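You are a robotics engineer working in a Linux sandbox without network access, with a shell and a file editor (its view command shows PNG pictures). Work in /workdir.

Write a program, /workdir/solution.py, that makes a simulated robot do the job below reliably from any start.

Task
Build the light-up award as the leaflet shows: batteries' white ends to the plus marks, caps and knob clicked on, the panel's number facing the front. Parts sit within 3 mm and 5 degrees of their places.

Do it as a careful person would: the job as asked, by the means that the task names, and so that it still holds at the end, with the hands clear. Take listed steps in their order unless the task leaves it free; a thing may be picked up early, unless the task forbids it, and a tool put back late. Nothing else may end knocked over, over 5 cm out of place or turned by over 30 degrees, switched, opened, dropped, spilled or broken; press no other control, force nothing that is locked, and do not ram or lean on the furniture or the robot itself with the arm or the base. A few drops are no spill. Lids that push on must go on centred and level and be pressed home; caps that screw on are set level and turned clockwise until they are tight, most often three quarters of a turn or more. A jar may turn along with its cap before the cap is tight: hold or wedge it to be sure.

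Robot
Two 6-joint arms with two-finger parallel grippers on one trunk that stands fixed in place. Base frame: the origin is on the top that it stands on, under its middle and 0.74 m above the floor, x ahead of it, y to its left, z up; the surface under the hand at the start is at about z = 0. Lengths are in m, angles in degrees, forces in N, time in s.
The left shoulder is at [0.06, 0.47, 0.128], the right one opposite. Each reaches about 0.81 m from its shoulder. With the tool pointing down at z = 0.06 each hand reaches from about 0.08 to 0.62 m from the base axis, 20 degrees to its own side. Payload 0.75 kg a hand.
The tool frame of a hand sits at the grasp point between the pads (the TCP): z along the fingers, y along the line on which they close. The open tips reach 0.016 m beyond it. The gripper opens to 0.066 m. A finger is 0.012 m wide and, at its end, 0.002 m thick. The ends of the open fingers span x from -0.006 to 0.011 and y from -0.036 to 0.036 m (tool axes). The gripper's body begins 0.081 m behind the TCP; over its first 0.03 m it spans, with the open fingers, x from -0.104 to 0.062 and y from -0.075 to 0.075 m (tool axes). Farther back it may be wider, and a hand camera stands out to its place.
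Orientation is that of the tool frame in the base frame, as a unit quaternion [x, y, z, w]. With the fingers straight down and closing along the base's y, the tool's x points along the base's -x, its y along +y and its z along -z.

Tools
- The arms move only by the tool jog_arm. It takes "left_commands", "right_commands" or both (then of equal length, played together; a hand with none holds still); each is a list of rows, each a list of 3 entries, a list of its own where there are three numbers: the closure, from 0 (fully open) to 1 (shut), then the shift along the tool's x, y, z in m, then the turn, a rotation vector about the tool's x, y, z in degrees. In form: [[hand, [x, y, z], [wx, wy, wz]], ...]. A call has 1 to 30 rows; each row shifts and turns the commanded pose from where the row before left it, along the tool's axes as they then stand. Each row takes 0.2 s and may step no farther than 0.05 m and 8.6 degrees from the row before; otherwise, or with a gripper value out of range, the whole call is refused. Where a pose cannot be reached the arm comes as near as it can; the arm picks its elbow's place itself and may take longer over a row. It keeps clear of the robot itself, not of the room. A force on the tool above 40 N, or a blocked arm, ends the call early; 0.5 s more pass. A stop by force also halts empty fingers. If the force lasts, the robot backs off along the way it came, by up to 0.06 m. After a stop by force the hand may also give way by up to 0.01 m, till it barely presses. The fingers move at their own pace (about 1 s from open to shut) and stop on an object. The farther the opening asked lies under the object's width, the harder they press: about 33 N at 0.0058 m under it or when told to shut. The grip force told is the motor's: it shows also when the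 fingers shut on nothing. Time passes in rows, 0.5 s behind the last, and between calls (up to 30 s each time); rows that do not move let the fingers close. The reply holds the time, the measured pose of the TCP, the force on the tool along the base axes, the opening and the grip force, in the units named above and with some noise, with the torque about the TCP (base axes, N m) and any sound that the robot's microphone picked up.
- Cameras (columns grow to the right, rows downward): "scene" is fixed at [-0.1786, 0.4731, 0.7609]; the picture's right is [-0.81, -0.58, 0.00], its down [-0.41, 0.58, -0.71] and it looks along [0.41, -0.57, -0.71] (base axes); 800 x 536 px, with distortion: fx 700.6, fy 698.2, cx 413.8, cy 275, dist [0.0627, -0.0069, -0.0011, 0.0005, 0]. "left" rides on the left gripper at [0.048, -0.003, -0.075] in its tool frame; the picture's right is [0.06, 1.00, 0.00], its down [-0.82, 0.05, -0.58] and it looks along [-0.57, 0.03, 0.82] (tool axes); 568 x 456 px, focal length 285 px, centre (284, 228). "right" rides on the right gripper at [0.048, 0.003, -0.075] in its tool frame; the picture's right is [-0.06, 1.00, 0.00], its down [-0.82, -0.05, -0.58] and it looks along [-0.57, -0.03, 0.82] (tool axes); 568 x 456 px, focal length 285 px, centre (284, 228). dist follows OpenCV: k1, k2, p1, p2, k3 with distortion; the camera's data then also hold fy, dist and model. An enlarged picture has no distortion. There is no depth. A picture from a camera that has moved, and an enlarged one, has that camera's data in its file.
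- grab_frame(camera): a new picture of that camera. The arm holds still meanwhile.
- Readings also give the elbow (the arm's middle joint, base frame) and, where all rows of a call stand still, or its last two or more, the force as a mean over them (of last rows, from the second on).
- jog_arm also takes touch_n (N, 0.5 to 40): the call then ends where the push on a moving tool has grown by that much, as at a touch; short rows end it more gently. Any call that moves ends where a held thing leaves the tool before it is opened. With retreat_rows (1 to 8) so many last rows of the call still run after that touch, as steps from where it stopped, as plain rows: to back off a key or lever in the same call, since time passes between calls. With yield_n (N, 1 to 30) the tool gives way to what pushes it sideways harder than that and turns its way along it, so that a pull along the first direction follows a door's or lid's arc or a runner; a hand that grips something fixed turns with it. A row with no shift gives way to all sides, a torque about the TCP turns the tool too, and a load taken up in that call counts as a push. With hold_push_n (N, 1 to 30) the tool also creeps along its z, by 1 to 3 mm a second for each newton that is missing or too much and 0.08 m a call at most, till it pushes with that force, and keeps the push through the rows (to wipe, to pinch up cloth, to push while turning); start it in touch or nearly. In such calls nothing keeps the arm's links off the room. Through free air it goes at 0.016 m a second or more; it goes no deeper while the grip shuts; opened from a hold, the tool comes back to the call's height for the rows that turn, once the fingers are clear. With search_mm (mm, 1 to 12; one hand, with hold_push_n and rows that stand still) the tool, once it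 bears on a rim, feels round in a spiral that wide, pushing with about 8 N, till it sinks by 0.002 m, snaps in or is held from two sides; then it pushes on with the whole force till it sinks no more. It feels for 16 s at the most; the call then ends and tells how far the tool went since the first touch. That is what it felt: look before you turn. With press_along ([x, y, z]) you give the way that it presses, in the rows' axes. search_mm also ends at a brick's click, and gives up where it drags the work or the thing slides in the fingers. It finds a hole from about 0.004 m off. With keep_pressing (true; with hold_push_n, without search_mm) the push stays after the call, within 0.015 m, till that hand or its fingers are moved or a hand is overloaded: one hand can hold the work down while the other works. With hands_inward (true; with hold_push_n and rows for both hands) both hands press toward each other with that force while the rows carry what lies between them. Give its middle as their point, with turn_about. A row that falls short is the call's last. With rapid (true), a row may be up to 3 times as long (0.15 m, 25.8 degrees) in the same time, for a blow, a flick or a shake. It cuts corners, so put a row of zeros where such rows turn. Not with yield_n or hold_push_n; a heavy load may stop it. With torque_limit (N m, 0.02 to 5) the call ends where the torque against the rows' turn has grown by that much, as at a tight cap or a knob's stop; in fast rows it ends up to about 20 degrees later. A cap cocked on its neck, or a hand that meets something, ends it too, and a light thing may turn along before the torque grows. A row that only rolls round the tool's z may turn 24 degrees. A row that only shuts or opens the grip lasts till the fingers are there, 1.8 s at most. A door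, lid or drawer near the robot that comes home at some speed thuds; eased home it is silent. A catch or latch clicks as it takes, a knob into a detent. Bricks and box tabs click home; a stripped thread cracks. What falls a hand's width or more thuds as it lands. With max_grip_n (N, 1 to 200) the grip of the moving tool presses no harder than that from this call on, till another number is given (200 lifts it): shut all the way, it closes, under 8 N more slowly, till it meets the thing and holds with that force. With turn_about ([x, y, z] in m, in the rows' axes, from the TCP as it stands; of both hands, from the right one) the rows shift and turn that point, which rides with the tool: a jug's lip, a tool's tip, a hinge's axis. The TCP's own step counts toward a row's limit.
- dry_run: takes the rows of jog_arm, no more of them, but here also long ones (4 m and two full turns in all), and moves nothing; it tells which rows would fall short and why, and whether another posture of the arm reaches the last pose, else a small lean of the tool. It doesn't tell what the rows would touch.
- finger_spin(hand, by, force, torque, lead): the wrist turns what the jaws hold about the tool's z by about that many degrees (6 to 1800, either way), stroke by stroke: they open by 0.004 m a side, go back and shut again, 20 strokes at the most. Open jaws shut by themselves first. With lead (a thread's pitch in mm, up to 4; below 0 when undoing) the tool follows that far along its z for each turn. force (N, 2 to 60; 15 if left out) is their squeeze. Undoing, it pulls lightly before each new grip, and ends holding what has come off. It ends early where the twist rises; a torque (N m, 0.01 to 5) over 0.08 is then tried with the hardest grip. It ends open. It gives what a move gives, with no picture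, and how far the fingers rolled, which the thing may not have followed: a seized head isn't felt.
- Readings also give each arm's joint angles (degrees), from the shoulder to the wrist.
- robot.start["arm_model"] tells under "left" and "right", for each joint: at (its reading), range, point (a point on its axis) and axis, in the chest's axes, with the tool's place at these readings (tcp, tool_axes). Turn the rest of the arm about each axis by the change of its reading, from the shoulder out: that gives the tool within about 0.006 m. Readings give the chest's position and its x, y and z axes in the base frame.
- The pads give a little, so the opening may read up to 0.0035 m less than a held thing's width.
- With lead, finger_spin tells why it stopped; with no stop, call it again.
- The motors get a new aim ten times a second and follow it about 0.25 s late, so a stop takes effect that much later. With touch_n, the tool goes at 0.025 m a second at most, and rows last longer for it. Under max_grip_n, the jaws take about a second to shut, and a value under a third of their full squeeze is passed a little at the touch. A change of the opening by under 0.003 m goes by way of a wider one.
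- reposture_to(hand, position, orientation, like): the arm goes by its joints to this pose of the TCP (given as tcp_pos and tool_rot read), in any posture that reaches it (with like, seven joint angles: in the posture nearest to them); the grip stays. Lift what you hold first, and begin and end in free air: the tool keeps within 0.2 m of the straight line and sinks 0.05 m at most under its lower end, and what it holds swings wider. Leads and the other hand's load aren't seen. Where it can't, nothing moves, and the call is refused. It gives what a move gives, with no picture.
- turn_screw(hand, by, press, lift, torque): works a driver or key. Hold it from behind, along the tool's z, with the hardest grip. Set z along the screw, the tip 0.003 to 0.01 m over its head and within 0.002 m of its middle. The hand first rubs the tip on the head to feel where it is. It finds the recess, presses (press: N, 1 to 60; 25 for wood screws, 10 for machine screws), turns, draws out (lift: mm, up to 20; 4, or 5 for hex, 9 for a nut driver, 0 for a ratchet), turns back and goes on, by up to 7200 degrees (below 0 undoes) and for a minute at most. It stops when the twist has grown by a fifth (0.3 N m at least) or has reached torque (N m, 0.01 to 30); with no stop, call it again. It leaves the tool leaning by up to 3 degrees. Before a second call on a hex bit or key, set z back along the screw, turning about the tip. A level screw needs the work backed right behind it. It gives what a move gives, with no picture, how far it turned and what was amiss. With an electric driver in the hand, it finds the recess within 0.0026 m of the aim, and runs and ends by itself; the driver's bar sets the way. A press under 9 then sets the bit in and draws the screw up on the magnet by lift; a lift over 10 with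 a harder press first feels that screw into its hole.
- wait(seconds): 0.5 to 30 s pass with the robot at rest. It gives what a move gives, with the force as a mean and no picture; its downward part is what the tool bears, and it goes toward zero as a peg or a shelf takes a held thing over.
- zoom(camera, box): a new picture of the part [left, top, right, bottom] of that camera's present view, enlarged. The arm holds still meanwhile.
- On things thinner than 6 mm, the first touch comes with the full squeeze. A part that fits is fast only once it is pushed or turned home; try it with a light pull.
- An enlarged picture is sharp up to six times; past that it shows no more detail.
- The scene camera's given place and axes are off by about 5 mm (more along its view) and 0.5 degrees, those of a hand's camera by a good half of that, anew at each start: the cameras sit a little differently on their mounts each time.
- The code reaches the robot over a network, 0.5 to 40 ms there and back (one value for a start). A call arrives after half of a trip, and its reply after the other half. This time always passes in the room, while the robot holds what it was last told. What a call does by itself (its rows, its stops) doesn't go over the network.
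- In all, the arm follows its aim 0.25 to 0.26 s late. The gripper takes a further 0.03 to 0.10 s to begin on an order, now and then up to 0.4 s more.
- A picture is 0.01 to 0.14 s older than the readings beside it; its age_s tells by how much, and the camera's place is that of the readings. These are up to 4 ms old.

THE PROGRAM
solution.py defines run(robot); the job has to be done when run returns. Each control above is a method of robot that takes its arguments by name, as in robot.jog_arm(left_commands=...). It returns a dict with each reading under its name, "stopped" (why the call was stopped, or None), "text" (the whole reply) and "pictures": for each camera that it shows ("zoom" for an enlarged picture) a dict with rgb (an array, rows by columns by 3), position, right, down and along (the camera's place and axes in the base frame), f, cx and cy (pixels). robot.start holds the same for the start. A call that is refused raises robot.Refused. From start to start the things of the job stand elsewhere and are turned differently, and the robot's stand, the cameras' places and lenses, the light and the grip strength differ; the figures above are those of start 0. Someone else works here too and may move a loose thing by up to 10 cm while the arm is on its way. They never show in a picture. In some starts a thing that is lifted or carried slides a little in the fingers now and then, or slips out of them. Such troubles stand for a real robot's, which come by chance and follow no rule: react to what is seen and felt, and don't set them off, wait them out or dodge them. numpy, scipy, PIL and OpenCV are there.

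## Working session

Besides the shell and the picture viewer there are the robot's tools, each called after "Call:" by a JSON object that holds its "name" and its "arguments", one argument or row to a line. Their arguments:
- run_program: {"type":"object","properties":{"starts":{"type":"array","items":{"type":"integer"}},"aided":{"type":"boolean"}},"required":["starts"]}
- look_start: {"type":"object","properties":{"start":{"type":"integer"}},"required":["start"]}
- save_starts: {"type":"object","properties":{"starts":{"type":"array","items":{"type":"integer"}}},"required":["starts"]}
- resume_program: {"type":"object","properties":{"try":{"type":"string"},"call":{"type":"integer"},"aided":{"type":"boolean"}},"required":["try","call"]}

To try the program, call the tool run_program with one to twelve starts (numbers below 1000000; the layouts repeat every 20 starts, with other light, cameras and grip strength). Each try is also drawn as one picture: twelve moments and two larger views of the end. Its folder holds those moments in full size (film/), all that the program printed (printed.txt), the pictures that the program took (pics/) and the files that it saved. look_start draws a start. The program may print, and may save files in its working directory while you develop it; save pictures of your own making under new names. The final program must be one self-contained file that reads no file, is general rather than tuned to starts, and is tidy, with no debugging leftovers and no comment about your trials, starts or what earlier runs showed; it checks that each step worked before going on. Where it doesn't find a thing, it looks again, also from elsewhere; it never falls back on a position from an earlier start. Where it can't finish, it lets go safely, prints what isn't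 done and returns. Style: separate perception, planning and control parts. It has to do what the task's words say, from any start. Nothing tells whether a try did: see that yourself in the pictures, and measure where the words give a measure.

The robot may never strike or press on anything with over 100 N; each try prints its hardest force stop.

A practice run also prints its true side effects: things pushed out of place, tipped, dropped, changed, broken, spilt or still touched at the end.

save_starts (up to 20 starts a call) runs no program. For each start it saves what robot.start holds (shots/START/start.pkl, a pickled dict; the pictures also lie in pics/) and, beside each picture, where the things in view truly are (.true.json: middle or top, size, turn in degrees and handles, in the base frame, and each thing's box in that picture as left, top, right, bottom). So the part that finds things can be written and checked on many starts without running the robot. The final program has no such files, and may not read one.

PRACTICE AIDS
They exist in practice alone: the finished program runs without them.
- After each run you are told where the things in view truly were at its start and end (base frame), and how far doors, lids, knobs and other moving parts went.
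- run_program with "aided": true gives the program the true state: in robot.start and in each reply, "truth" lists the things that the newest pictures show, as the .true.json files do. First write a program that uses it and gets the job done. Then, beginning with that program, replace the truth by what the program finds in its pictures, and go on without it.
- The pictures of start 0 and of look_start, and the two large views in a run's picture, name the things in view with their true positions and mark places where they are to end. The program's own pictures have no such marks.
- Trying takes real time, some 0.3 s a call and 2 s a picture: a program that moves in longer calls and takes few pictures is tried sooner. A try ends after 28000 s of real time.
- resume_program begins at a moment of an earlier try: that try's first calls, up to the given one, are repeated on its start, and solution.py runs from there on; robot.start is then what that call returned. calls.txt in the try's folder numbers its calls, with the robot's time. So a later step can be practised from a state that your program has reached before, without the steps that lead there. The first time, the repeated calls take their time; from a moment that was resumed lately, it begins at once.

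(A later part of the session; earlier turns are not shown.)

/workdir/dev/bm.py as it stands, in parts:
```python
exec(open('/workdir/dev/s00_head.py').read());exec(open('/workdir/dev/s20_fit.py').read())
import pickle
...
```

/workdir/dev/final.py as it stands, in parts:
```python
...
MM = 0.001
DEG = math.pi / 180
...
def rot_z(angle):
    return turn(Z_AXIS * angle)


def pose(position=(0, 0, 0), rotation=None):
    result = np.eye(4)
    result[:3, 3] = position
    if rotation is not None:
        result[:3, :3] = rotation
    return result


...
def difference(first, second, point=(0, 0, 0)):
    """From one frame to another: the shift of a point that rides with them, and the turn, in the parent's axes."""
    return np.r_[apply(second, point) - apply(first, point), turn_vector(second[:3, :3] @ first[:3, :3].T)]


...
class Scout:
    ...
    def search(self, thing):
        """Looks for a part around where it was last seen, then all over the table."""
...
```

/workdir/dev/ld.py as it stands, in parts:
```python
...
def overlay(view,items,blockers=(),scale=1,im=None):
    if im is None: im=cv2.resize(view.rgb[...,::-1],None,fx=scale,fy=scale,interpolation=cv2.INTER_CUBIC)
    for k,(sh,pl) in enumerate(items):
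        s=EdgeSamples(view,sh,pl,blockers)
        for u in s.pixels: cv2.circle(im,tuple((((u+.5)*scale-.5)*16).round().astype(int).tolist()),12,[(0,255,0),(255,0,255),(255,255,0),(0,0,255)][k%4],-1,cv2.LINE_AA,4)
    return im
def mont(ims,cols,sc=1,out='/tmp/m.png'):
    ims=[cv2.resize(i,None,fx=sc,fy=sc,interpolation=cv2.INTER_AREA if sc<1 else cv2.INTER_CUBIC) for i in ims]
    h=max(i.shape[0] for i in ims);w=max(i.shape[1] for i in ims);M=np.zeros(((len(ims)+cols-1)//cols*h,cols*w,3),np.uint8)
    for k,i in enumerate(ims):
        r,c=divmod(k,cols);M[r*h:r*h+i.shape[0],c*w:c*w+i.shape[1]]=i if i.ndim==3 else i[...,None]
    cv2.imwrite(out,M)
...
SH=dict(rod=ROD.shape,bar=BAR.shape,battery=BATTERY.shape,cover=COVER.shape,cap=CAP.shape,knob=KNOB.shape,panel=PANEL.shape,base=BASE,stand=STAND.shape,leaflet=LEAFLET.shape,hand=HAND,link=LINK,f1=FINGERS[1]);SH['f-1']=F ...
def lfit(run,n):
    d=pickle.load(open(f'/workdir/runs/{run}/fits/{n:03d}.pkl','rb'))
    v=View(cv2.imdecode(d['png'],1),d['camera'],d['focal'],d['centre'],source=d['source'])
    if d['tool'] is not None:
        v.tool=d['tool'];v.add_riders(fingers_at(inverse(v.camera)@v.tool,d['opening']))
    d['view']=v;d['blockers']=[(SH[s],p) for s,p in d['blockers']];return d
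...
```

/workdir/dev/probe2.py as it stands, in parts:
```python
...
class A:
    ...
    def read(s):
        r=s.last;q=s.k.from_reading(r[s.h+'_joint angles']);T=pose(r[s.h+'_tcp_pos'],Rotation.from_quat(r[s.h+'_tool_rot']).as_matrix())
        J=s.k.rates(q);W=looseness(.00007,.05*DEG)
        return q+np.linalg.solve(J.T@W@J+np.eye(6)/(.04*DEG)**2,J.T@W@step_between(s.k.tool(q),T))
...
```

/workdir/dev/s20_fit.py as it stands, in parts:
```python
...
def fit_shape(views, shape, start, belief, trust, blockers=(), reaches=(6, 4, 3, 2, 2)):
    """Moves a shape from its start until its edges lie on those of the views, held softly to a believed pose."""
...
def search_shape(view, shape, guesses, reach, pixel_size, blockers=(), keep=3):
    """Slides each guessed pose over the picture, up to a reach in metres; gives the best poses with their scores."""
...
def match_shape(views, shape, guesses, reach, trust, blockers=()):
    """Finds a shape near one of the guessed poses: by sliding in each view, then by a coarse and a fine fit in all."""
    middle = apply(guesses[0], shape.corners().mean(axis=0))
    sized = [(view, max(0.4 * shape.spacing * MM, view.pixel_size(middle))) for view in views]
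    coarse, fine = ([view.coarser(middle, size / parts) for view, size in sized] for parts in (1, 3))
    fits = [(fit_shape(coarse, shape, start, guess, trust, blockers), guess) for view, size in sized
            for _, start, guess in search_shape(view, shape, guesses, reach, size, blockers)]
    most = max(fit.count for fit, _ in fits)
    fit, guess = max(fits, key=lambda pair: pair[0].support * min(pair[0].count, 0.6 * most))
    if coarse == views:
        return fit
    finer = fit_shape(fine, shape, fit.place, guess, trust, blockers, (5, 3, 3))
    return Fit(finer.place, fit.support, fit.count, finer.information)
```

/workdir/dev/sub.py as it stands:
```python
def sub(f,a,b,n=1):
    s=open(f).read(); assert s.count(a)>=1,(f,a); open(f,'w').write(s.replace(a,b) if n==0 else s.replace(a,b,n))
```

Call:
{"name": "run_program", "arguments": {
  "starts": [183,186,191,195,196,197,198,199,200,201,202,203]
}}

```text
start 183: the program ran to its end; ended at 887 s after 503 calls; force stops 0; side effects: none; picture: runs/037_start183/film.png
truly, at the start (base frame, m): led bar middle [0.365, 0.065, 0.023], turned 83.0 degrees; slotted cover middle [0.338, -0.319, 0.033], turned 30.0 degrees; engraved panel middle [0.392, 0.25, 0.082], turned -90.0 degrees; teal battery middle [0.134, -0.048, 0.022], turned -6.0 degrees; teal battery middle [0.175, 0.259, 0.022], turned 68.0 degrees; dome cap middle [0.174, -0.09, 0.022], turned 68.0 degrees; dome cap middle [0.192, -0.24, 0.022], turned -90.0 degrees; dimmer knob middle [0.192, -0.31, 0.023], turned -90.0 degrees; light base middle [0.257, 0.0, 0.038], turned -90.0 degrees; light kit board middle [0.277, 0.0, 0.019], turned -90.0 degrees; light-up award leaflet middle [0.558, 0.0, 0.133], turned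 -90.0 degrees
truly, at the end (base frame, m): led bar middle [0.275, -0.001, 0.029], turned 90.0 degrees; slotted cover middle [0.258, -0.001, 0.054], turned -89.0 degrees; engraved panel middle [0.276, -0.002, 0.104], turned -89.0 degrees; dome cap middle [0.274, 0.081, 0.058], turned -10.0 degrees; dome cap middle [0.276, -0.081, 0.058], turned -42.0 degrees; dimmer knob middle [0.23, -0.082, 0.06], turned 45.0 degrees
While fitting the panel, it is no longer where it was seen.
While fitting the panel, it is no longer where it was seen.
While fitting the panel, it is no longer where it was seen.
While fitting the panel, it does not lie quite as it was seen.
While fitting the panel, it does not lie quite as it was seen.
The award is built.

start 186: the program ran to its end; ended at 1078 s after 605 calls; force stops 0; side effects: none; picture: runs/037_start186/film.png
truly, at the start (base frame, m): led bar middle [0.574, 0.209, 0.007], turned 77.0 degrees; slotted cover middle [0.432, -0.386, 0.034], turned 139.0 degrees; engraved panel middle [0.492, 0.15, 0.082], turned -90.0 degrees; teal battery middle [0.263, -0.087, 0.022], turned 162.0 degrees; teal battery middle [0.397, 0.174, 0.022], turned -139.0 degrees; dome cap middle [0.277, -0.164, 0.022], turned 89.0 degrees; dome cap middle [0.292, -0.34, 0.022], turned -90.0 degrees; dimmer knob middle [0.292, -0.41, 0.023], turned -90.0 degrees; light base middle [0.357, -0.1, 0.038], turned -90.0 degrees; light kit board middle [0.377, -0.1, 0.019], turned -90.0 degrees; light-up award leaflet middle [0.661, -0.088, 0.133], turned -92.0 degrees
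truly, at the end (base frame, m): led bar middle [0.376, -0.101, 0.029], turned 90.0 degrees; slotted cover middle [0.359, -0.101, 0.054], turned -90.0 degrees; engraved panel middle [0.377, -0.102, 0.104], turned -90.0 degrees; teal battery middle [0.34, -0.073, 0.032], turned -90.0 degrees; dome cap middle [0.376, -0.019, 0.058], turned -6.0 degrees; dome cap middle [0.376, -0.181, 0.058], turned 166.0 degrees; dimmer knob middle [0.33, -0.181, 0.06], turned -60.0 degrees
While fitting the LED bar, the fingers did not get it.
While fitting the LED bar, the left arm stopped: stopped in row 1 (left hand): the held thing left the tool; the commanded pose is now the measured one.
While fitting the battery, no hand can get at it.
The award is built.

start 191: the program ran to its end; ended at 801 s after 508 calls; force stops 0; side effects: none; picture: runs/037_start191/film.png
truly, at the start (base frame, m): led bar middle [0.234, 0.174, 0.023], turned -46.0 degrees; slotted cover middle [0.379, -0.443, 0.031], turned 84.0 degrees; engraved panel middle [0.492, 0.15, 0.082], turned -90.0 degrees; teal battery middle [0.517, -0.048, 0.022], turned -40.0 degrees; teal battery middle [0.489, 0.02, 0.022], turned 5.0 degrees; dome cap middle [0.273, -0.202, 0.022], turned -74.0 degrees; dome cap middle [0.284, -0.249, 0.022], turned -62.0 degrees; dimmer knob middle [0.284, -0.365, 0.023], turned 70.0 degrees; light base middle [0.357, -0.1, 0.038], turned -90.0 degrees; light kit board middle [0.377, -0.1, 0.019], turned -90.0 degrees; light-up award leaflet middle [0.667, -0.054, 0.133], turned -87.0 degrees
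truly, at the end (base frame, m): led bar middle [0.375, -0.1, 0.029], turned 90.0 degrees; slotted cover middle [0.358, -0.1, 0.054], turned -90.0 degrees; engraved panel middle [0.376, -0.101, 0.104], turned -90.0 degrees; teal battery middle [0.339, -0.127, 0.033], turned -90.0 degrees; teal battery middle [0.339, -0.072, 0.032], turned -90.0 degrees; dome cap middle [0.375, -0.019, 0.058], turned 150.0 degrees; dome cap middle [0.375, -0.181, 0.058], turned -31.0 degrees; dimmer knob middle [0.329, -0.181, 0.06], turned 81.0 degrees
The award is built.

start 195: the program ran to its end; ended at 1021 s after 583 calls; force stops 0; side effects: none; picture: runs/037_start195/film.png
truly, at the start (base frame, m): led bar middle [0.355, 0.099, 0.023], turned 108.0 degrees; slotted cover middle [0.333, -0.173, 0.033], turned 170.0 degrees; engraved panel middle [0.392, 0.25, 0.082], turned -90.0 degrees; teal battery middle [0.436, 0.15, 0.022], turned -76.0 degrees; teal battery middle [0.261, 0.232, 0.022], turned -132.0 degrees; dome cap middle [0.196, -0.209, 0.022], turned -141.0 degrees; dome cap middle [0.197, -0.257, 0.022], turned 81.0 degrees; dimmer knob middle [0.202, -0.321, 0.023], turned 96.0 degrees; light base middle [0.257, 0.0, 0.038], turned -90.0 degrees; light kit board middle [0.277, 0.0, 0.019], turned -90.0 degrees; light-up award leaflet middle [0.573, 0.081, 0.133], turned -92.0 degrees
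truly, at the end (base frame, m): led bar middle [0.275, 0.001, 0.029], turned -89.0 degrees; slotted cover middle [0.257, 0.0, 0.054], turned -90.0 degrees; engraved panel middle [0.276, 0.0, 0.104], turned -90.0 degrees; dome cap middle [0.274, 0.082, 0.058], turned 112.0 degrees; dome cap middle [0.275, -0.08, 0.058], turned 164.0 degrees; dimmer knob middle [0.229, -0.08, 0.06], turned 114.0 degrees
While fitting the LED bar, it is no longer where it was seen.
While fitting the cap, the right arm stopped: stopped in row 13 (right hand): the held thing left the tool; the commanded pose is now the measured one.
The award is built.

start 196: the program ran to its end; ended at 785 s after 476 calls; force stops 0; side effects: none; picture: runs/037_start196/film.png
truly, at the start (base frame, m): led bar middle [0.446, -0.083, 0.023], turned -103.0 degrees; slotted cover middle [0.378, -0.44, 0.032], turned -106.0 degrees; engraved panel middle [0.442, 0.15, 0.082], turned -90.0 degrees; teal battery middle [0.366, 0.233, 0.022], turned 176.0 degrees; teal battery middle [0.405, -0.193, 0.022], turned 0.0 degrees; dome cap middle [0.233, -0.216, 0.022], turned -92.0 degrees; dome cap middle [0.23, -0.35, 0.022], turned -166.0 degrees; dimmer knob middle [0.242, -0.41, 0.023], turned -90.0 degrees; light base middle [0.307, -0.1, 0.038], turned -90.0 degrees; light kit board middle [0.327, -0.1, 0.019], turned -90.0 degrees; light-up award leaflet middle [0.622, -0.081, 0.133], turned -91.0 degrees
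truly, at the end (base frame, m): led bar middle [0.326, -0.099, 0.029], turned -90.0 degrees; slotted cover middle [0.308, -0.101, 0.054], turned -90.0 degrees; engraved panel middle [0.326, -0.101, 0.104], turned -90.0 degrees; teal battery middle [0.29, -0.072, 0.032], turned -90.0 degrees; dome cap middle [0.325, -0.019, 0.058], turned 138.0 degrees; dome cap middle [0.325, -0.181, 0.058], turned -122.0 degrees; dimmer knob middle [0.279, -0.181, 0.06], turned -60.0 degrees
While fitting the LED bar, the right arm stopped: stopped in row 1 (right hand): the held thing left the tool; the commanded pose is now the measured one.
The award is built.

start 197: the program ran to its end; ended at 794 s after 461 calls; force stops 0; side effects: none; picture: runs/037_start197/film.png
truly, at the start (base frame, m): led bar middle [0.426, 0.295, 0.023], turned 82.0 degrees; slotted cover middle [0.307, -0.208, 0.034], turned 87.0 degrees; engraved panel middle [0.392, 0.25, 0.082], turned -90.0 degrees; teal battery middle [0.434, 0.188, 0.022], turned -172.0 degrees; teal battery middle [0.403, 0.01, 0.022], turned -37.0 degrees; dome cap middle [0.2, -0.131, 0.022], turned 84.0 degrees; dome cap middle [0.192, -0.24, 0.022], turned -90.0 degrees; dimmer knob middle [0.192, -0.31, 0.023], turned -90.0 degrees; light base middle [0.257, 0.0, 0.038], turned -90.0 degrees; light kit board middle [0.277, 0.0, 0.019], turned -90.0 degrees; light-up award leaflet middle [0.572, 0.0, 0.133], turned -90.0 degrees
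truly, at the end (base frame, m): led bar middle [0.276, -0.001, 0.029], turned 90.0 degrees; slotted cover middle [0.258, 0.0, 0.054], turned -90.0 degrees; engraved panel middle [0.276, -0.001, 0.104], turned -90.0 degrees; teal battery middle [0.24, 0.027, 0.032], turned -90.0 degrees; dome cap middle [0.276, 0.081, 0.058], turned -89.0 degrees; dome cap middle [0.276, -0.081, 0.058], turned -42.0 degrees; dimmer knob middle [0.23, -0.081, 0.06], turned -78.0 degrees
The award is built.

start 198: the program ran to its end; ended at 729 s after 445 calls; force stops 0; side effects: none; picture: runs/037_start198/film.png
truly, at the start (base frame, m): led bar middle [0.504, -0.104, 0.023], turned -54.0 degrees; slotted cover middle [0.432, -0.345, 0.034], turned -90.0 degrees; engraved panel middle [0.492, 0.15, 0.082], turned -90.0 degrees; teal battery middle [0.518, 0.05, 0.022], turned -151.0 degrees; teal battery middle [0.364, 0.217, 0.022], turned 122.0 degrees; dome cap middle [0.311, -0.25, 0.022], turned 93.0 degrees; dome cap middle [0.292, -0.34, 0.022], turned -90.0 degrees; dimmer knob middle [0.293, -0.383, 0.023], turned 40.0 degrees; light base middle [0.357, -0.1, 0.038], turned -90.0 degrees; light kit board middle [0.377, -0.1, 0.019], turned -90.0 degrees; light-up award leaflet middle [0.672, -0.077, 0.133], turned -89.0 degrees
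truly, at the end (base frame, m): led bar middle [0.376, -0.099, 0.029], turned -90.0 degrees; slotted cover middle [0.357, -0.098, 0.054], turned -90.0 degrees; engraved panel middle [0.375, -0.099, 0.104], turned -90.0 degrees; teal battery middle [0.339, -0.071, 0.032], turned -90.0 degrees; dome cap middle [0.375, -0.018, 0.058], turned -41.0 degrees; dome cap middle [0.375, -0.18, 0.058], turned -30.0 degrees; dimmer knob middle [0.329, -0.18, 0.06], turned 57.0 degrees
The award is built.

start 199: the program ran to its end; ended at 775 s after 437 calls; force stops 0; side effects: none; picture: runs/037_start199/film.png
truly, at the start (base frame, m): led bar middle [0.364, -0.024, 0.023], turned -56.0 degrees; slotted cover middle [0.334, -0.344, 0.031], turned -178.0 degrees; engraved panel middle [0.392, 0.25, 0.082], turned -90.0 degrees; teal battery middle [0.174, -0.089, 0.022], turned -78.0 degrees; teal battery middle [0.162, 0.163, 0.022], turned 41.0 degrees; dome cap middle [0.189, -0.159, 0.022], turned -81.0 degrees; dome cap middle [0.178, -0.209, 0.022], turned 75.0 degrees; dimmer knob middle [0.183, -0.287, 0.023], turned -147.0 degrees; light base middle [0.257, 0.0, 0.038], turned -90.0 degrees; light kit board middle [0.277, 0.0, 0.019], turned -90.0 degrees; light-up award leaflet middle [0.571, 0.038, 0.133], turned -90.0 degrees
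truly, at the end (base frame, m): led bar middle [0.276, 0.001, 0.029], turned -90.0 degrees; slotted cover middle [0.257, 0.0, 0.054], turned -90.0 degrees; engraved panel middle [0.275, -0.001, 0.104], turned -90.0 degrees; teal battery middle [0.24, 0.028, 0.032], turned -90.0 degrees; dome cap middle [0.276, -0.081, 0.058], turned -98.0 degrees; dome cap middle [0.276, 0.081, 0.058], turned -44.0 degrees; dimmer knob middle [0.23, -0.081, 0.06], turned 154.0 degrees
While fitting the cap, it does not lie quite as it was seen.
The award is built.

start 200: the program ran to its end; ended at 824 s after 466 calls; force stops 0; side effects: none; picture: runs/037_start200/film.png
truly, at the start (base frame, m): led bar middle [0.349, -0.019, 0.023], turned -111.0 degrees; slotted cover middle [0.308, -0.314, 0.033], turned 93.0 degrees; engraved panel middle [0.392, 0.25, 0.082], turned -90.0 degrees; teal battery middle [0.351, 0.218, 0.022], turned -109.0 degrees; teal battery middle [0.253, 0.266, 0.022], turned 111.0 degrees; dome cap middle [0.199, -0.165, 0.022], turned 152.0 degrees; dome cap middle [0.192, -0.24, 0.022], turned -90.0 degrees; dimmer knob middle [0.206, -0.292, 0.023], turned -56.0 degrees; light base middle [0.257, 0.0, 0.038], turned -90.0 degrees; light kit board middle [0.277, 0.0, 0.019], turned -90.0 degrees; light-up award leaflet middle [0.569, -0.022, 0.133], turned -92.0 degrees
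truly, at the end (base frame, m): led bar middle [0.275, 0.0, 0.029], turned -90.0 degrees; slotted cover middle [0.258, -0.001, 0.054], turned -90.0 degrees; engraved panel middle [0.276, -0.002, 0.104], turned -90.0 degrees; teal battery middle [0.239, 0.027, 0.032], turned -90.0 degrees; dome cap middle [0.275, 0.08, 0.058], turned 0.0 degrees; dome cap middle [0.275, -0.082, 0.058], turned -42.0 degrees; dimmer knob middle [0.229, -0.082, 0.06], turned -56.0 degrees
The award is built.

start 201: the program ran to its end; ended at 719 s after 450 calls; force stops 0; side effects: none; picture: runs/037_start201/film.png
truly, at the start (base frame, m): led bar middle [0.284, 0.208, 0.023], turned -129.0 degrees; slotted cover middle [0.433, -0.433, 0.032], turned -142.0 degrees; engraved panel middle [0.492, 0.15, 0.082], turned -90.0 degrees; teal battery middle [0.185, 0.113, 0.007], turned -52.0 degrees; teal battery middle [0.18, -0.191, 0.007], turned 64.0 degrees; dome cap middle [0.278, -0.276, 0.022], turned 111.0 degrees; dome cap middle [0.292, -0.34, 0.022], turned -90.0 degrees; dimmer knob middle [0.292, -0.41, 0.023], turned -90.0 degrees; light base middle [0.357, -0.1, 0.038], turned -90.0 degrees; light kit board middle [0.377, -0.1, 0.019], turned -90.0 degrees; light-up award leaflet middle [0.664, -0.113, 0.133], turned -90.0 degrees
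truly, at the end (base frame, m): led bar middle [0.376, -0.1, 0.029], turned 90.0 degrees; slotted cover middle [0.358, -0.099, 0.054], turned -90.0 degrees; engraved panel middle [0.376, -0.099, 0.104], turned -90.0 degrees; dome cap middle [0.375, -0.018, 0.058], turned -21.0 degrees; dome cap middle [0.375, -0.18, 0.058], turned -30.0 degrees; dimmer knob middle [0.329, -0.181, 0.06], turned -63.0 degrees
The award is built.

start 202: the program ran to its end; ended at 824 s after 461 calls; force stops 0; side effects: none; picture: runs/037_start202/film.png
truly, at the start (base frame, m): led bar middle [0.298, 0.159, 0.023], turned -42.0 degrees; slotted cover middle [0.329, -0.319, 0.033], turned -147.0 degrees; engraved panel middle [0.392, 0.25, 0.082], turned -90.0 degrees; teal battery middle [0.405, 0.126, 0.022], turned 28.0 degrees; teal battery middle [0.145, -0.113, 0.022], turned 164.0 degrees; dome cap middle [0.192, -0.18, 0.022], turned -90.0 degrees; dome cap middle [0.191, -0.256, 0.022], turned 91.0 degrees; dimmer knob middle [0.192, -0.31, 0.023], turned -90.0 degrees; light base middle [0.257, 0.0, 0.038], turned -90.0 degrees; light kit board middle [0.277, 0.0, 0.019], turned -90.0 degrees; light-up award leaflet middle [0.558, 0.019, 0.133], turned -91.0 degrees
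truly, at the end (base frame, m): led bar middle [0.275, 0.002, 0.029], turned -90.0 degrees; slotted cover middle [0.257, 0.002, 0.054], turned -90.0 degrees; engraved panel middle [0.275, 0.002, 0.104], turned -90.0 degrees; teal battery middle [0.239, -0.026, 0.032], turned -90.0 degrees; teal battery middle [0.239, 0.029, 0.032], turned -90.0 degrees; dome cap middle [0.275, 0.082, 0.058], turned 163.0 degrees; dome cap middle [0.275, -0.08, 0.058], turned 138.0 degrees; dimmer knob middle [0.229, -0.08, 0.06], turned -77.0 degrees
While fitting the cover, it does not lie quite as it was seen.
While fitting the cover, it does not lie quite as it was seen.
The award is built.

start 203: the program ran to its end; ended at 799 s after 459 calls; force stops 0; side effects: none; picture: runs/037_start203/film.png
truly, at the start (base frame, m): led bar middle [0.365, 0.065, 0.023], turned 83.0 degrees; slotted cover middle [0.338, -0.319, 0.033], turned 30.0 degrees; engraved panel middle [0.392, 0.25, 0.082], turned -90.0 degrees; teal battery middle [0.134, -0.048, 0.022], turned -6.0 degrees; teal battery middle [0.175, 0.259, 0.022], turned 68.0 degrees; dome cap middle [0.174, -0.09, 0.022], turned 68.0 degrees; dome cap middle [0.192, -0.24, 0.022], turned -90.0 degrees; dimmer knob middle [0.192, -0.31, 0.023], turned -90.0 degrees; light base middle [0.257, 0.0, 0.038], turned -90.0 degrees; light kit board middle [0.277, 0.0, 0.019], turned -90.0 degrees; light-up award leaflet middle [0.558, 0.0, 0.133], turned -90.0 degrees
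truly, at the end (base frame, m): led bar middle [0.274, 0.001, 0.029], turned 90.0 degrees; slotted cover middle [0.257, 0.001, 0.054], turned -90.0 degrees; engraved panel middle [0.275, 0.0, 0.104], turned -90.0 degrees; dome cap middle [0.275, 0.082, 0.058], turned -12.0 degrees; dome cap middle [0.275, -0.08, 0.058], turned -39.0 degrees; dimmer knob middle [0.229, -0.08, 0.06], turned 43.0 degrees
The award is built.
```

```bash
cd /workdir/dev && grep -n "stand\|SETBACK\|PICK panel\|FOUND\|SEARCH" ../runs/037_start183/log.txt | cut -c1-170; echo; grep -n "fit#.* cover\|SETBACK\|PICK cover\|at cover" ../runs/037_start202/log.txt | cut -c1-170 | head -12; echo;  grep -n "SETBACK\|PICK\|FOUND\|SEARCH\|REVIEW\|\] at " ../runs/037_start186/log.txt | cut -c1-170; grep -h "fit#.* stand" ../runs/037*/log.txt
```

```text
461:[375] PICK panel left final tilt 0 cost 0.2 [396.92 247.7   15.  ]
465:[380]   fit#70 stand sup 0.54 n 124 d [11.7 11.  -0.9 -0.   0.1  1.6] sd [0.61 1.23 2.29]
467:[380] SETBACK it is no longer where it was seen
469:[380] SEARCH panel
476:[390] FOUND panel [396.92 247.7   15.  ] up 1.00
477:[390] PICK panel left final tilt 0 cost 0.2 [396.92 247.7   15.  ]
480:[393]   fit#71 stand sup 0.54 n 127 d [11.7 10.4 -1.8  0.1  0.2  1.6] sd [0.61 1.27 2.32]
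482:[393] SETBACK it is no longer where it was seen
484:[393] SEARCH panel
491:[404] FOUND panel [396.92 247.7   15.  ] up 1.00
492:[404] PICK panel left final tilt 0 cost 1.7 [396.92 247.7   15.  ]
495:[408]   fit#72 stand sup 0.48 n 136 d [ 9.4  1.  -0.7 -0.4  0.1  1.4] sd [0.59 1.21 2.21]
497:[408] SETBACK it is no longer where it was seen
499:[408] SEARCH panel
506:[418] FOUND panel [396.92 247.7   15.  ] up 1.00
507:[418] PICK panel left final tilt 0 cost 3.2 [396.92 247.7   15.  ]
510:[421]   fit#73 stand sup 0.56 n 124 d [ 8.4 10.3 -2.1  0.3  0.2  0. ] sd [0.6  1.33 2.41]
512:[421] SETBACK it does not lie quite as it was seen
514:[421] PICK panel left final tilt 0 cost 4.7 [405.32 257.97  12.9 ]
517:[424]   fit#74 stand sup 0.71 n 147 d [-9.9 -9.8  0.1 -0.5 -0.1 -0.1] sd [0.56 0.35 0.83]
519:[424] SETBACK it does not lie quite as it was seen
521:[424] PICK panel left final tilt 0 cost 6.2 [395.42 248.19  12.96]
524:[427]   fit#75 stand sup 0.92 n 135 d [-0.1  0.7  1.3  0.1  0.4 -0.1] sd [0.5  0.43 0.56]

61:[86] at cover [ 327. -320.   21.]
226:[203] PICK cover right final tilt 4 cost 0.1 [ 326.92 -319.78   20.96]
242:[213]   fit#36 cover sup 0.75 n 342 d [-9.4  5.8  0.8 -0.2  0.   1. ] sd [0.04 0.28 0.14]
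244:[213] SETBACK it does not lie quite as it was seen
246:[213] PICK cover right final tilt 4 cost 0.1 [ 317.48 -313.97   21.72]
261:[221]   fit#44 cover sup 0.98 n 284 d [-19.5 -13.1  -1.1   0.2  -0.    0. ] sd [0.04 0.18 0.15]
263:[221] SETBACK it does not lie quite as it was seen
265:[221] PICK cover right final tilt 4 cost 1.6 [ 298.   -327.11   20.61]
280:[229]   fit#52 cover sup 0.98 n 344 d [ 0.1 -0.1  0.1 -0.   0.  -0. ] sd [0.03 0.26 0.13]
290:[237]   fit#53 cover sup 0.89 n 301 d [-0.1  0.   0.2 -0.1 -0.1  0.3] sd [0.04 0.43 0.12]
293:[240]   fit#54 cover sup 0.85 n 294 d [ 0.   0.2 -0.   0.   0.1 -0. ] sd [0.04 0.45 0.12]
302:[247]   fit#55 cover sup 0.90 n 300 d [ 0.   0.1 -0.  -0.  -0.1 -0. ] sd [0.04 0.44 0.12]

76:[86] at leaflet [573. -83.   0.]
77:[86] at LED bar [572. 212.   7.]
78:[86] at battery [272. -87.  22.]
79:[86] at battery [405. 175.  22.]
80:[86] at cover [ 441. -386.   22.]
81:[86] at cap [ 285. -165.   15.]
82:[86] at cap [ 301. -340.   15.]
83:[86] at knob [ 301. -411.   15.]
84:[86] at panel [500. 150.  15.]
86:[86] PICK LED bar left STOP tilt 10 cost 4.6 [571.59 211.77   7.  ]
97:[95] SETBACK the fingers did not get it
99:[95] SEARCH LED bar
123:[113] FOUND LED bar [559.35 214.04   7.  ] up 0.00
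124:[113] PICK LED bar left STOP tilt 0 cost 4.5 [559.35 214.04   7.  ]
143:[126] SETBACK the left arm stopped: stopped in row 1 (left hand): the held thing left the tool; the commanded pose is now the measured one
147:[128] SEARCH LED bar
172:[146] FOUND LED bar [555.92 214.77   7.  ] up 0.00
173:[146] PICK LED bar left STOP tilt 0 cost 6.1 [555.92 214.77   7.  ]
199:[167] SEARCH LED bar
208:[179] FOUND LED bar [307.43 200.97  15.  ] up 1.00
209:[179] PICK LED bar right final tilt 35 cost 4.5 [307.43 200.97  15.  ]
255:[212] PICK battery right final tilt 0 cost 0.3 [272.3  -86.7   22.25]
307:[247] PICK battery left STOP tilt 10 cost 2.9 [405.47 174.69  22.25]
338:[274] REVIEW
360:[312] SETBACK no hand can get at it
362:[312] PICK battery right final tilt 0 cost 0.3 [ 264.36 -104.16   22.25]
424:[359] PICK cover right final tilt 0 cost 0.1 [ 441.   -385.88   22.1 ]
490:[406] PICK cap right final tilt 0 cost 0.3 [ 287.32 -163.53   15.  ]
545:[447] PICK cap right final tilt 0 cost 0.1 [ 301.71 -339.56   15.  ]
597:[485] PICK knob right final tilt 0 cost 0.1 [ 300.53 -410.31   15.  ]
644:[517] PICK panel left final tilt 35 cost 3.4 [499.92 150.43  15.  ]
[380]   fit#70 stand sup 0.54 n 124 d [11.7 11.  -0.9 -0.   0.1  1.6] sd [0.61 1.23 2.29]
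[393]   fit#71 stand sup 0.54 n 127 d [11.7 10.4 -1.8  0.1  0.2  1.6] sd [0.61 1.27 2.32]
[408]   fit#72 stand sup 0.48 n 136 d [ 9.4  1.  -0.7 -0.4  0.1  1.4] sd [0.59 1.21 2.21]
[421]   fit#73 stand sup 0.56 n 124 d [ 8.4 10.3 -2.1  0.3  0.2  0. ] sd [0.6  1.33 2.41]
[424]   fit#74 stand sup 0.71 n 147 d [-9.9 -9.8  0.1 -0.5 -0.1 -0.1] sd [0.56 0.35 0.83]
[427]   fit#75 stand sup 0.92 n 135 d [-0.1  0.7  1.3  0.1  0.4 -0.1] sd [0.5  0.43 0.56]
[522]   fit#100 stand sup 0.92 n 207 d [ 0.4 -0.4 -1.1 -0.3 -0.1 -0.1] sd [0.43 0.12 0.31]
[395]   fit#70 stand sup 0.90 n 207 d [ 2.3 -0.1 -0.9 -0.4 -0.5 -0.2] sd [0.45 0.13 0.35]
[513]   fit#81 stand sup 0.78 n 191 d [ 1.1 -1.   0.7 -0.1 -0.2 -0. ] sd [0.45 0.18 0.42]
[390]   fit#73 stand sup 0.90 n 207 d [-0.2 -2.   1.7 -0.1  0.4  0.3] sd [0.45 0.12 0.29]
[396]   fit#75 stand sup 0.76 n 191 d [-0.1 -1.1  0.1 -0.5  0.3  0. ] sd [0.45 0.18 0.43]
[373]   fit#71 stand sup 0.83 n 207 d [ 0.4 -1.   0.3 -0.2  0.3  0.1] sd [0.44 0.12 0.32]
[376]   fit#70 stand sup 0.79 n 186 d [ 0.2 -0.1 -1.6 -0.5  0.1 -0. ] sd [0.47 0.18 0.42]
[398]   fit#70 stand sup 0.88 n 159 d [ 0.6 -0.2 -0.  -0.3  0.1 -0. ] sd [0.46 0.22 0.44]
[380]   fit#73 stand sup 0.79 n 207 d [-0.9 -0.4 -0.9 -0.2  0.6 -0. ] sd [0.45 0.13 0.35]
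[393]   fit#85 stand sup 0.77 n 192 d [ 1.1 -1.5  0.9  0.2  0.3  0.1] sd [0.45 0.2  0.44]
[384]   fit#70 stand sup 0.76 n 185 d [-1.7  1.3 -0.9 -0.1  0.2 -0. ] sd [0.45 0.2  0.44]
```

```bash
cd /workdir/dev && cat > t102.py <<'E'
exec(open('ld.py').read())
ims=[]
for r,n in (('037_start183',70),('037_start183',72),('037_start183',75),('037_start202',36),('037_start202',44),('037_start202',52)):
    d=lfit(r,n);v=d['view']
    ims.append(overlay(v,[(SH[d['shape']],d['place']),(SH[d['shape']],d['guess'])],d['blockers']))
mont(ims,3)
E
python t102.py; sed -n 84,143p ../runs/037_start186/log.txt | cut -c1-150
```

```text
[86] at panel [500. 150.  15.]
[86] INSTALL LED bar [18.  0.  6.] cpu 29
[86] PICK LED bar left STOP tilt 10 cost 4.6 [571.59 211.77   7.  ]
[87]     l open_to [568.8 254.  119.6] b -5.8 w 25.9
[89]     l follow [582.2 219.7  66.4] b 0.3 w 25.9
[90]   fit#8 bar sup 0.70 n 114 d [3.2 2.8 2.8 0.5 1.1 0.6] sd [0.63 0.43 0.1 ]
[90]   UP -0.02
[91]     l follow [584.6 221.8  45.4] b -4.1 w 25.9
[92]     l follow [585.  221.9  29. ] b 0.3 w 25.9
[92]   aimed [ 0.22  0.06  2.34 -0.02 -0.27 -0.03]
[93]     l shut [585.  221.9  29.6] b 2.3 w 0.0
[94]     l open_to [584.9 221.9  29.3] b 2.4 w 25.9
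[95]     l follow [583.2 223.4  58.1] b -7.4 w 25.9
[95] SETBACK the fingers did not get it
[95] INSTALL LED bar [18.  0.  6.] cpu 30
[95] SEARCH LED bar
[96]     l follow [584.3 223.1  86.7] b -5.7 w 25.9
[97]     l open_to [584.3 223.3  86.5] b -3.2 w 65.9
[99]     l follow [486.2 185.8 206.5] b -2.1 w 65.9
[101]     l follow [435.3 222.7 192.2] b -3.9 w 65.9
[104]     l follow [535.2 210.  199.9] b -6.7 w 65.9
[106]     l follow [550.4 262.3 199.2] b -1.1 w 65.9
[107]   fit#9 rod sup 0.79 n 177 d [-2.1  0.4 -0.6 -0.7 -0.8 -0.6] sd [0.35 0.24 1.2 ]
[107]   glow 0.000
[107]   fit#10 rod sup 0.88 n 177 d [-2.   0.9 -0.6  0.4 -1.3  0.4] sd [0.32 0.32 1.12]
[107]   glow 0.001
[107]   fit#11 rod sup 0.71 n 188 d [-3.1  0.6 -0.2 -0.8 -0.7 -0.1] sd [0.65 0.61 1.56]
[107]   glow 0.001
[107]   fit#12 rod sup 0.78 n 188 d [-2.9  1.2 -0.6 -1.  -1.9 -0.1] sd [0.82 0.31 1.23]
[107]   glow 0.001
[107]   glow 0.003
[109]     l follow [267.4 470.6 282.9] b -8.3 w 65.9
[110]     l follow [518.  262.9 108.6] b -3.3 w 65.9
[111]   fit#13 rod sup 0.81 n 177 d [-2.6  0.7 -1.7  0.1  0.6  0.2] sd [0.49 0.11 0.46]
[111]   glow 0.000
[111]   glow 0.004
[112]     l follow [556.  257.  121.1] b -5.2 w 65.9
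[113]   fit#14 rod sup 0.91 n 133 d [-1.9 -1.6 10.   0.2 -0.  -0.1] sd [0.25 0.15 0.55]
[113]   glow 0.005
[113] FOUND LED bar [559.35 214.04   7.  ] up 0.00
[113] PICK LED bar left STOP tilt 0 cost 4.5 [559.35 214.04   7.  ]
[114]     l open_to [556.3 257.  121.4] b -5.0 w 25.9
[115]     l follow [573.5 241.4  62.2] b -6.0 w 25.9
[116]   fit#15 bar sup 0.98 n 90 d [-1.7 -0.4 -1.7 -0.5 -3.8  0.1] sd [0.69 0.22 0.04]
[116]   UP 0.07
[117]     l follow [570.8 240.1  37.3] b -1.3 w 25.9
[118]     l follow [570.9 240.3  28.1] b -0.7 w 25.9
[118]   aimed [ 0.36 -0.78 -1.67 -0.18 -0.19  0.28]
[119]     l sink [570.5 240.1  26.8] b -1.2 w 25.9
[120]     l sink [570.5 240.3  26. ] b 0.5 w 25.9
[121]     l sink [568.5 241.1  20.2] b -6.1 w 25.9
[122]     l shut [568.7 241.1  20.4] b -5.5 w 14.8
[123]     l follow [567.8 241.7  39.2] b -7.6 w 0.0 part [189.8 314.2   9.1]
[124]   fit#16 bar sup 0.67 n 41 d [ 1.1 -0.6 -1.7 -1.7  0.7  0.6] sd [1.52 0.57 0.17]
[125]   fit#17 bar sup 0.59 n 41 d [  0.5  -2.1   0.7 -20.1   4.2  -0.7] sd [1.19 2.95 0.14]
[125]   hold [29.68  6.9  16.12] up [ -0.65 -57.29]
[125] SETDOWN
[126] NEWKEY stopped in row 1 (left hand) the held thing left the tool; the commanded pose is now the measured one
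[126] STOPPED stopped in row 1 (left hand): the held thing left the tool; the commanded pose is now the measured one
[126] SETBACK the left arm stopped: stopped in row 1 (left hand): the held thing left the tool; the commanded pose is now the measured one
```

View /tmp/m.png

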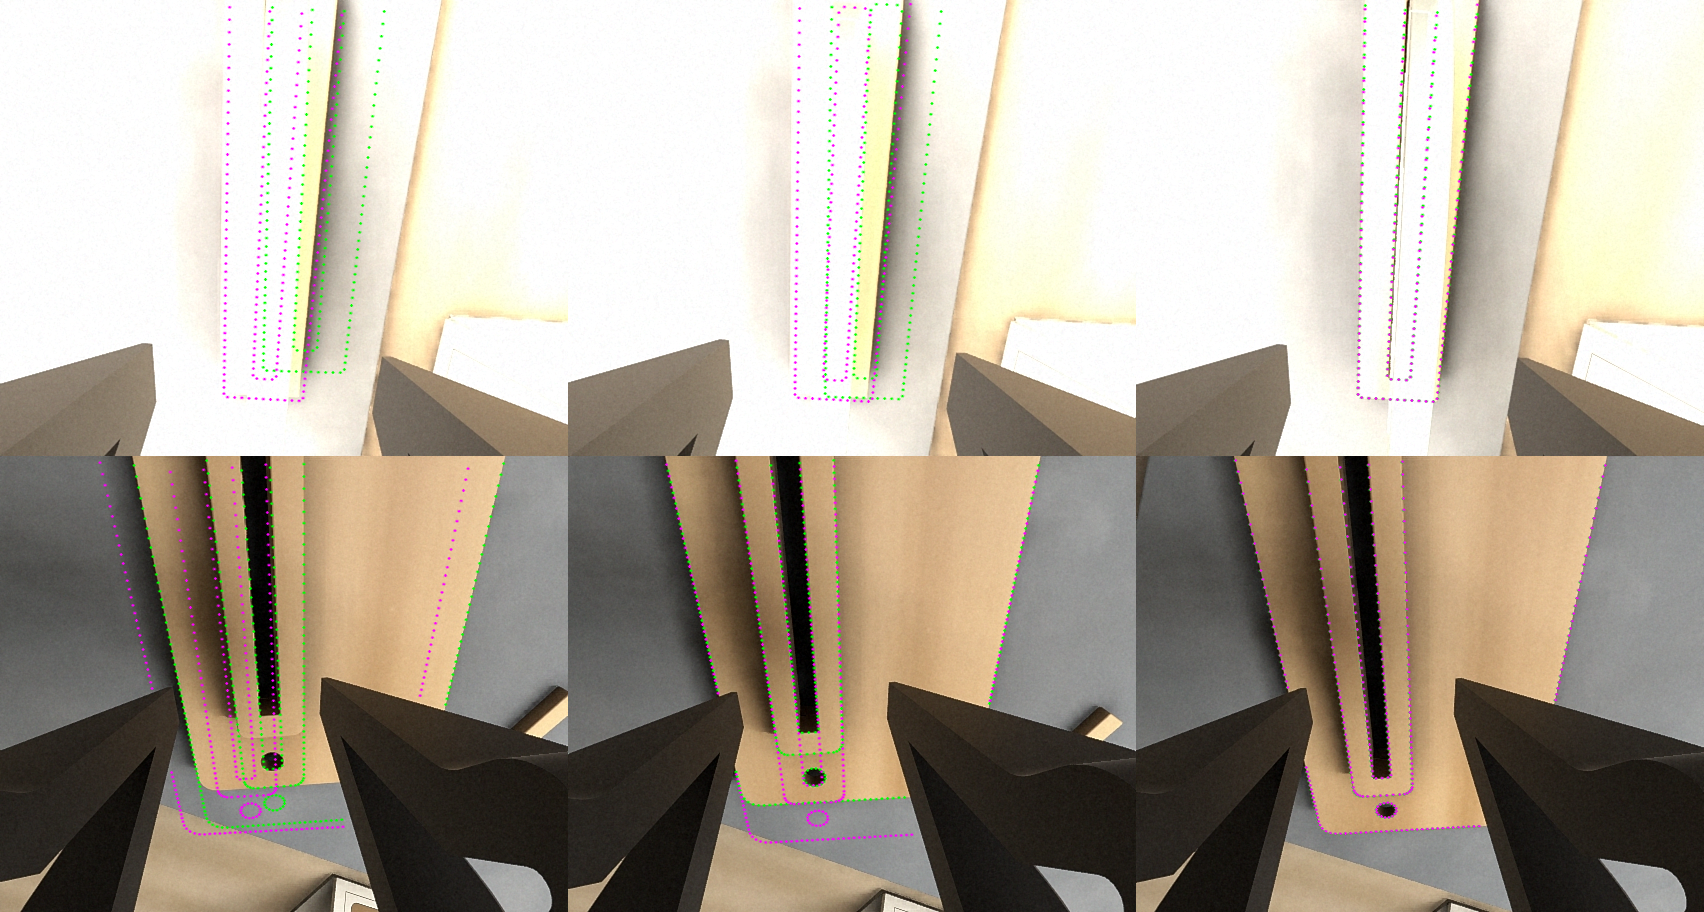

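```bash
cd /workdir/dev && python - <<'E'
from sub import sub
sub('s20_fit.py','''    fits = [(fit_shape(coarse, shape, start, guess, trust, blockers), guess) for view, size in sized
            for _, start, guess in search_shape(view, shape, guesses, reach, size, blockers)]
''','''    starts = [found[1:] for view, size in sized for found in search_shape(view, shape, guesses, reach, size, blockers)]
    fits = [(fit_shape(coarse, shape, start, guess, trust, blockers), guess)
            for start, guess in starts + [(guesses[0], guesses[0])]]
''')
E
cat > t102.py <<'E'
exec(open('ld.py').read())
ims=[]
for r,n in (('037_start183',70),('037_start183',72),('037_start183',73),('037_start186',8),('037_start186',15),('037_start186',18)):
    d=lfit(r,n);v=d['view'];g=d['guess']
    f=match_shape([v],SH[d['shape']],[pose(g[:3,3],rot_z(y*DEG)@g[:3,:3]) for y in (0,-5,5)],d['reach'],d['trust'],d['blockers'])
    print(n,f.support,f.count,difference(g,f.place)/np.r_[[MM]*3,[DEG]*3])
    ims.append(overlay(v,[(SH[d['shape']],f.place)],d['blockers']))
mont(ims,3)
E
python t102.py; sed -n 172,200p ../runs/037_start186/log.txt | cut -c1-150
```

```text
70 0.7611130341869654 78.25371742333687 [-1.48  1.34 -0.06  0.09 -0.01 -0.04]
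72 0.7659047490424612 88.88596100568773 [-1.86  1.44  0.18  0.22 -0.01 -0.04]
73 0.6225408435142348 84.23742937803272 [-1.72  1.4  -0.06  0.05 -0.01 -0.07]
8 0.7001740615017304 114.24533333333336 [3.19 2.81 2.78 0.46 1.14 0.56]
15 0.9796521675184762 90.65666666666668 [-1.65 -0.36 -1.71 -0.54 -3.84  0.05]
18 0.8048225696210006 177.50000000000006 [-0.87  1.01 -0.7  -1.63 -0.41 -1.27]
[146] FOUND LED bar [555.92 214.77   7.  ] up 0.00
[146] PICK LED bar left STOP tilt 0 cost 6.1 [555.92 214.77   7.  ]
[147]     l open_to [580.6 257.4 120.6] b -6.7 w 25.9
[148]     l follow [569.3 241.6  58.3] b -0.3 w 25.9
[149]   fit#24 bar sup 0.95 n 91 d [-1.1 -1.3  1.3  0.5 -0.3 -0.1] sd [0.77 0.13 0.06]
[149]   UP 0.00
[150]     l follow [568.5 239.2  47.7] b 0.5 w 25.9
[151]     l follow [568.6 239.1  31.8] b 0.4 w 25.9
[151]   aimed [-0.03  0.31 -2.63 -0.16 -0.24 -0.01]
[152]     l sink [567.7 239.3  27.1] b -1.6 w 25.9
[153]     l shut [567.  239.6  25.8] b -0.5 w 14.8
[154]     l follow [566.2 240.3  43.6] b -8.3 w 14.8 part [188.5 313.9  11.2]
[155]   fit#25 bar sup 0.97 n 80 d [ 0.9  0.4 -2.   4.9  0.3  0.8] sd [0.51 0.2  0.07]
[155]   hold [27.53  7.19 19.13] up [ -0.92 -57.28]
[155] SETDOWN
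[158]     l follow [290.5 227.4  64.7] b -2.7 w 14.8 part [-64.1 298.3  34.4]
[159]     l follow [290.6 228.2  46.4] b -2.4 w 14.8 part [-64.  299.   16.2]
[160]     l correct [290.  227.4  43.3] b -2.9 w 14.8 part [-65.  298.1  13.1]
[160]   aimed [ 0.02  0.3   0.67 -0.34 -0.28  0.27]
[161]     l push_down [290.8 227.5  41.7] b -1.9 w 14.8 part [-64.  298.1  11.7]
[162]     l push_down [291.  227.8  38.3] b -0.5 w 14.8 part [-63.6 298.3   8.6]
[163]     l push_down [291.3 227.6  36.3] b 0.4 w 14.8 part [-63.3 298.2   6.7]
[164]     l push_down [291.6 227.3  36.2] b 5.5 w 14.8 part [-63.1 297.7   6.7]
[165]     l ease_off [291.5 227.3  36. ] b 0.6 w 14.8 part [-63.1 297.8   6.5]
[166]     l open_to [291.3 227.8  34.9] b -0.9 w 21.2
[167]     l follow [257.3 232.2  58.2] b -10.4 w 22.0
[167] INSTALL LED bar [18.  0.  6.] cpu 37
[167] SEARCH LED bar
[168]     l follow [256.  233.1  90.1] b -12.6 w 22.0
```

View /tmp/m.png

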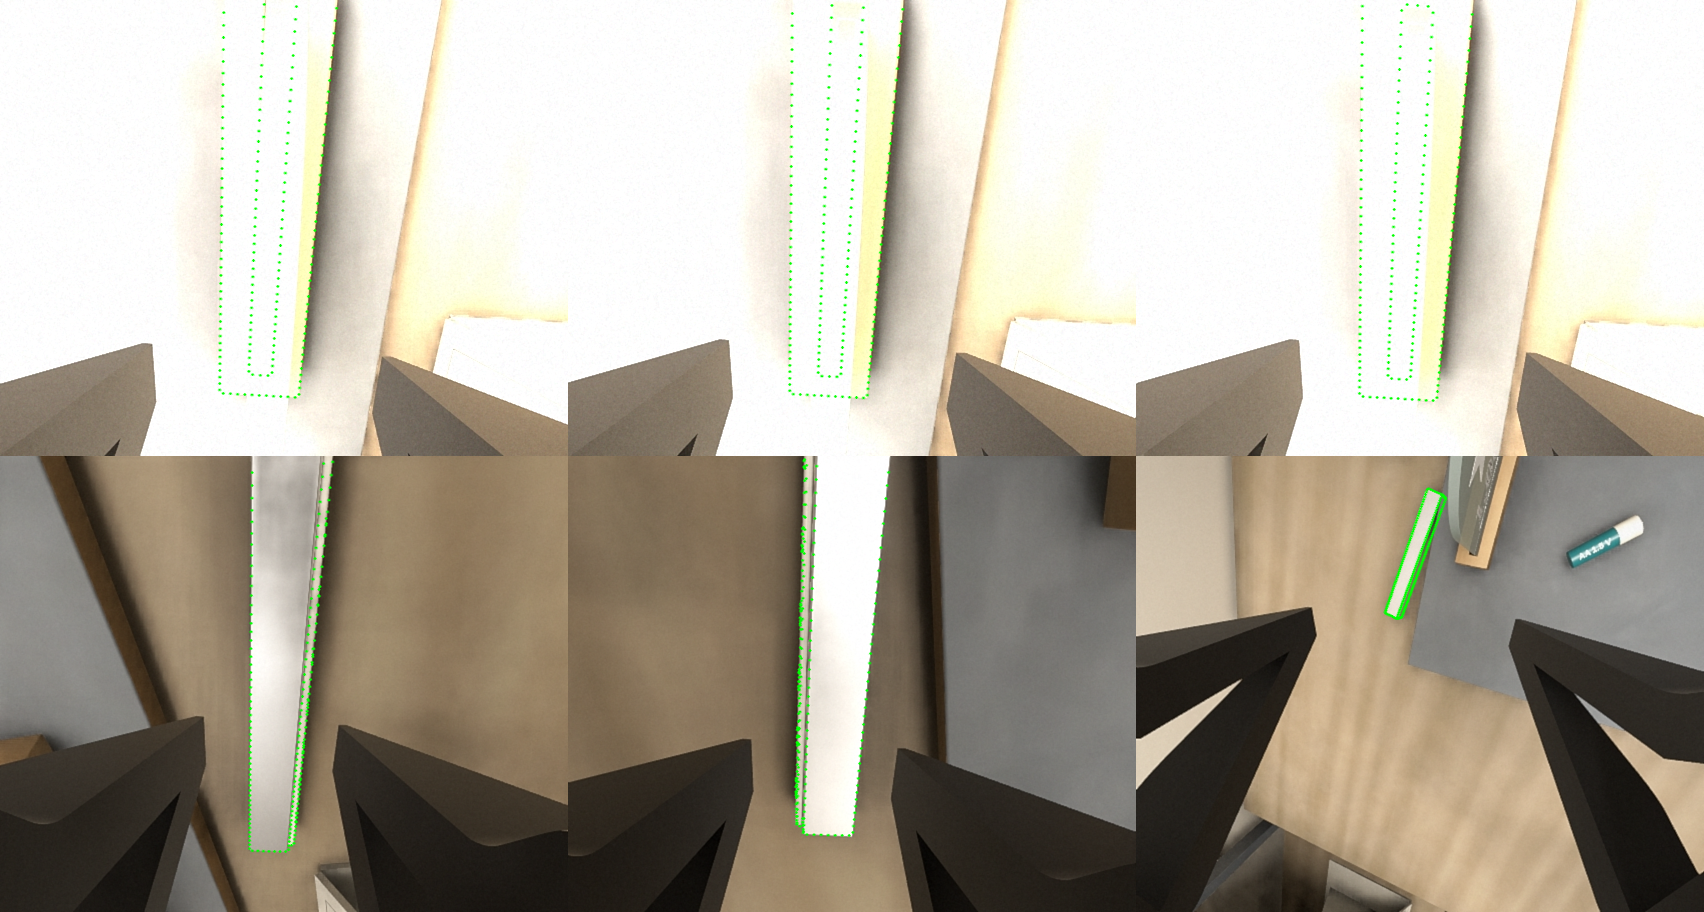

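```bash
cd /workdir/dev && cat > t103.py <<'E'
import glob,re,collections,numpy as np
R=collections.defaultdict(list)
for f in sorted(glob.glob('/workdir/runs/03[2-7]*/log.txt')):
    Ls=open(f).read().split('\n')
    for i,l in enumerate(Ls):
        if '  UP ' in l:
            m=re.search(r'fit#\d+ (\w+) sup ([\d.]+) n (\d+) d \[([^\]]*)\]',Ls[i-1]);d=[float(x) for x in m[4].split()]
            up=float(l.split()[-1])
            if float(m[2])>.6 and np.hypot(d[0],d[1])<8: R[m[1]+('_side' if m[1]=='bar' and up<.7 else '')].append((d[2],d[0],d[1],f.split('/')[3]))
for k,v in R.items():
    a=np.array([x[:3] for x in v]);print(k,len(v),'mean',a.mean(0).round(1),'sd',a.std(0).round(1),'z range',a[:,0].min(),a[:,0].max())
print(R['bar_side'])
E
python t103.py
```

```text
cap 57 mean [-0.3 -0.2  0.5] sd [1.3 1.2 1.1] z range -9.1 1.5
knob 29 mean [0.6 0.7 0.4] sd [2.8 0.9 0.8] z range -0.8 15.3
stand 24 mean [-0.4  0.1 -0.6] sd [1.3 1.  0.7] z range -4.6 1.7
bar 31 mean [ 0.2 -0.8 -0.2] sd [0.9 1.5 1.9] z range -2.8 1.7
battery 53 mean [ 0.2 -0.5 -0.1] sd [0.9 1.3 1.4] z range -2.6 2.9
cover 24 mean [-0.   0.2  0.2] sd [0.5 0.9 0.6] z range -0.9 1.0
bar_side 7 mean [0.9 0.6 0.7] sd [1.9 1.7 2. ] z range -2.0 3.2
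[(0.5, 1.7, 1.6, '036_start186'), (-2.0, 1.0, 2.9, '036_start188'), (3.2, 2.1, -2.5, '036_start192'), (2.2, -0.7, 2.1, '036_start192'), (2.8, 3.2, 2.8, '037_start186'), (-1.7, -1.7, -0.4, '037_start186'), (1.3, -1.1, -1.3, '037_start186')]
```

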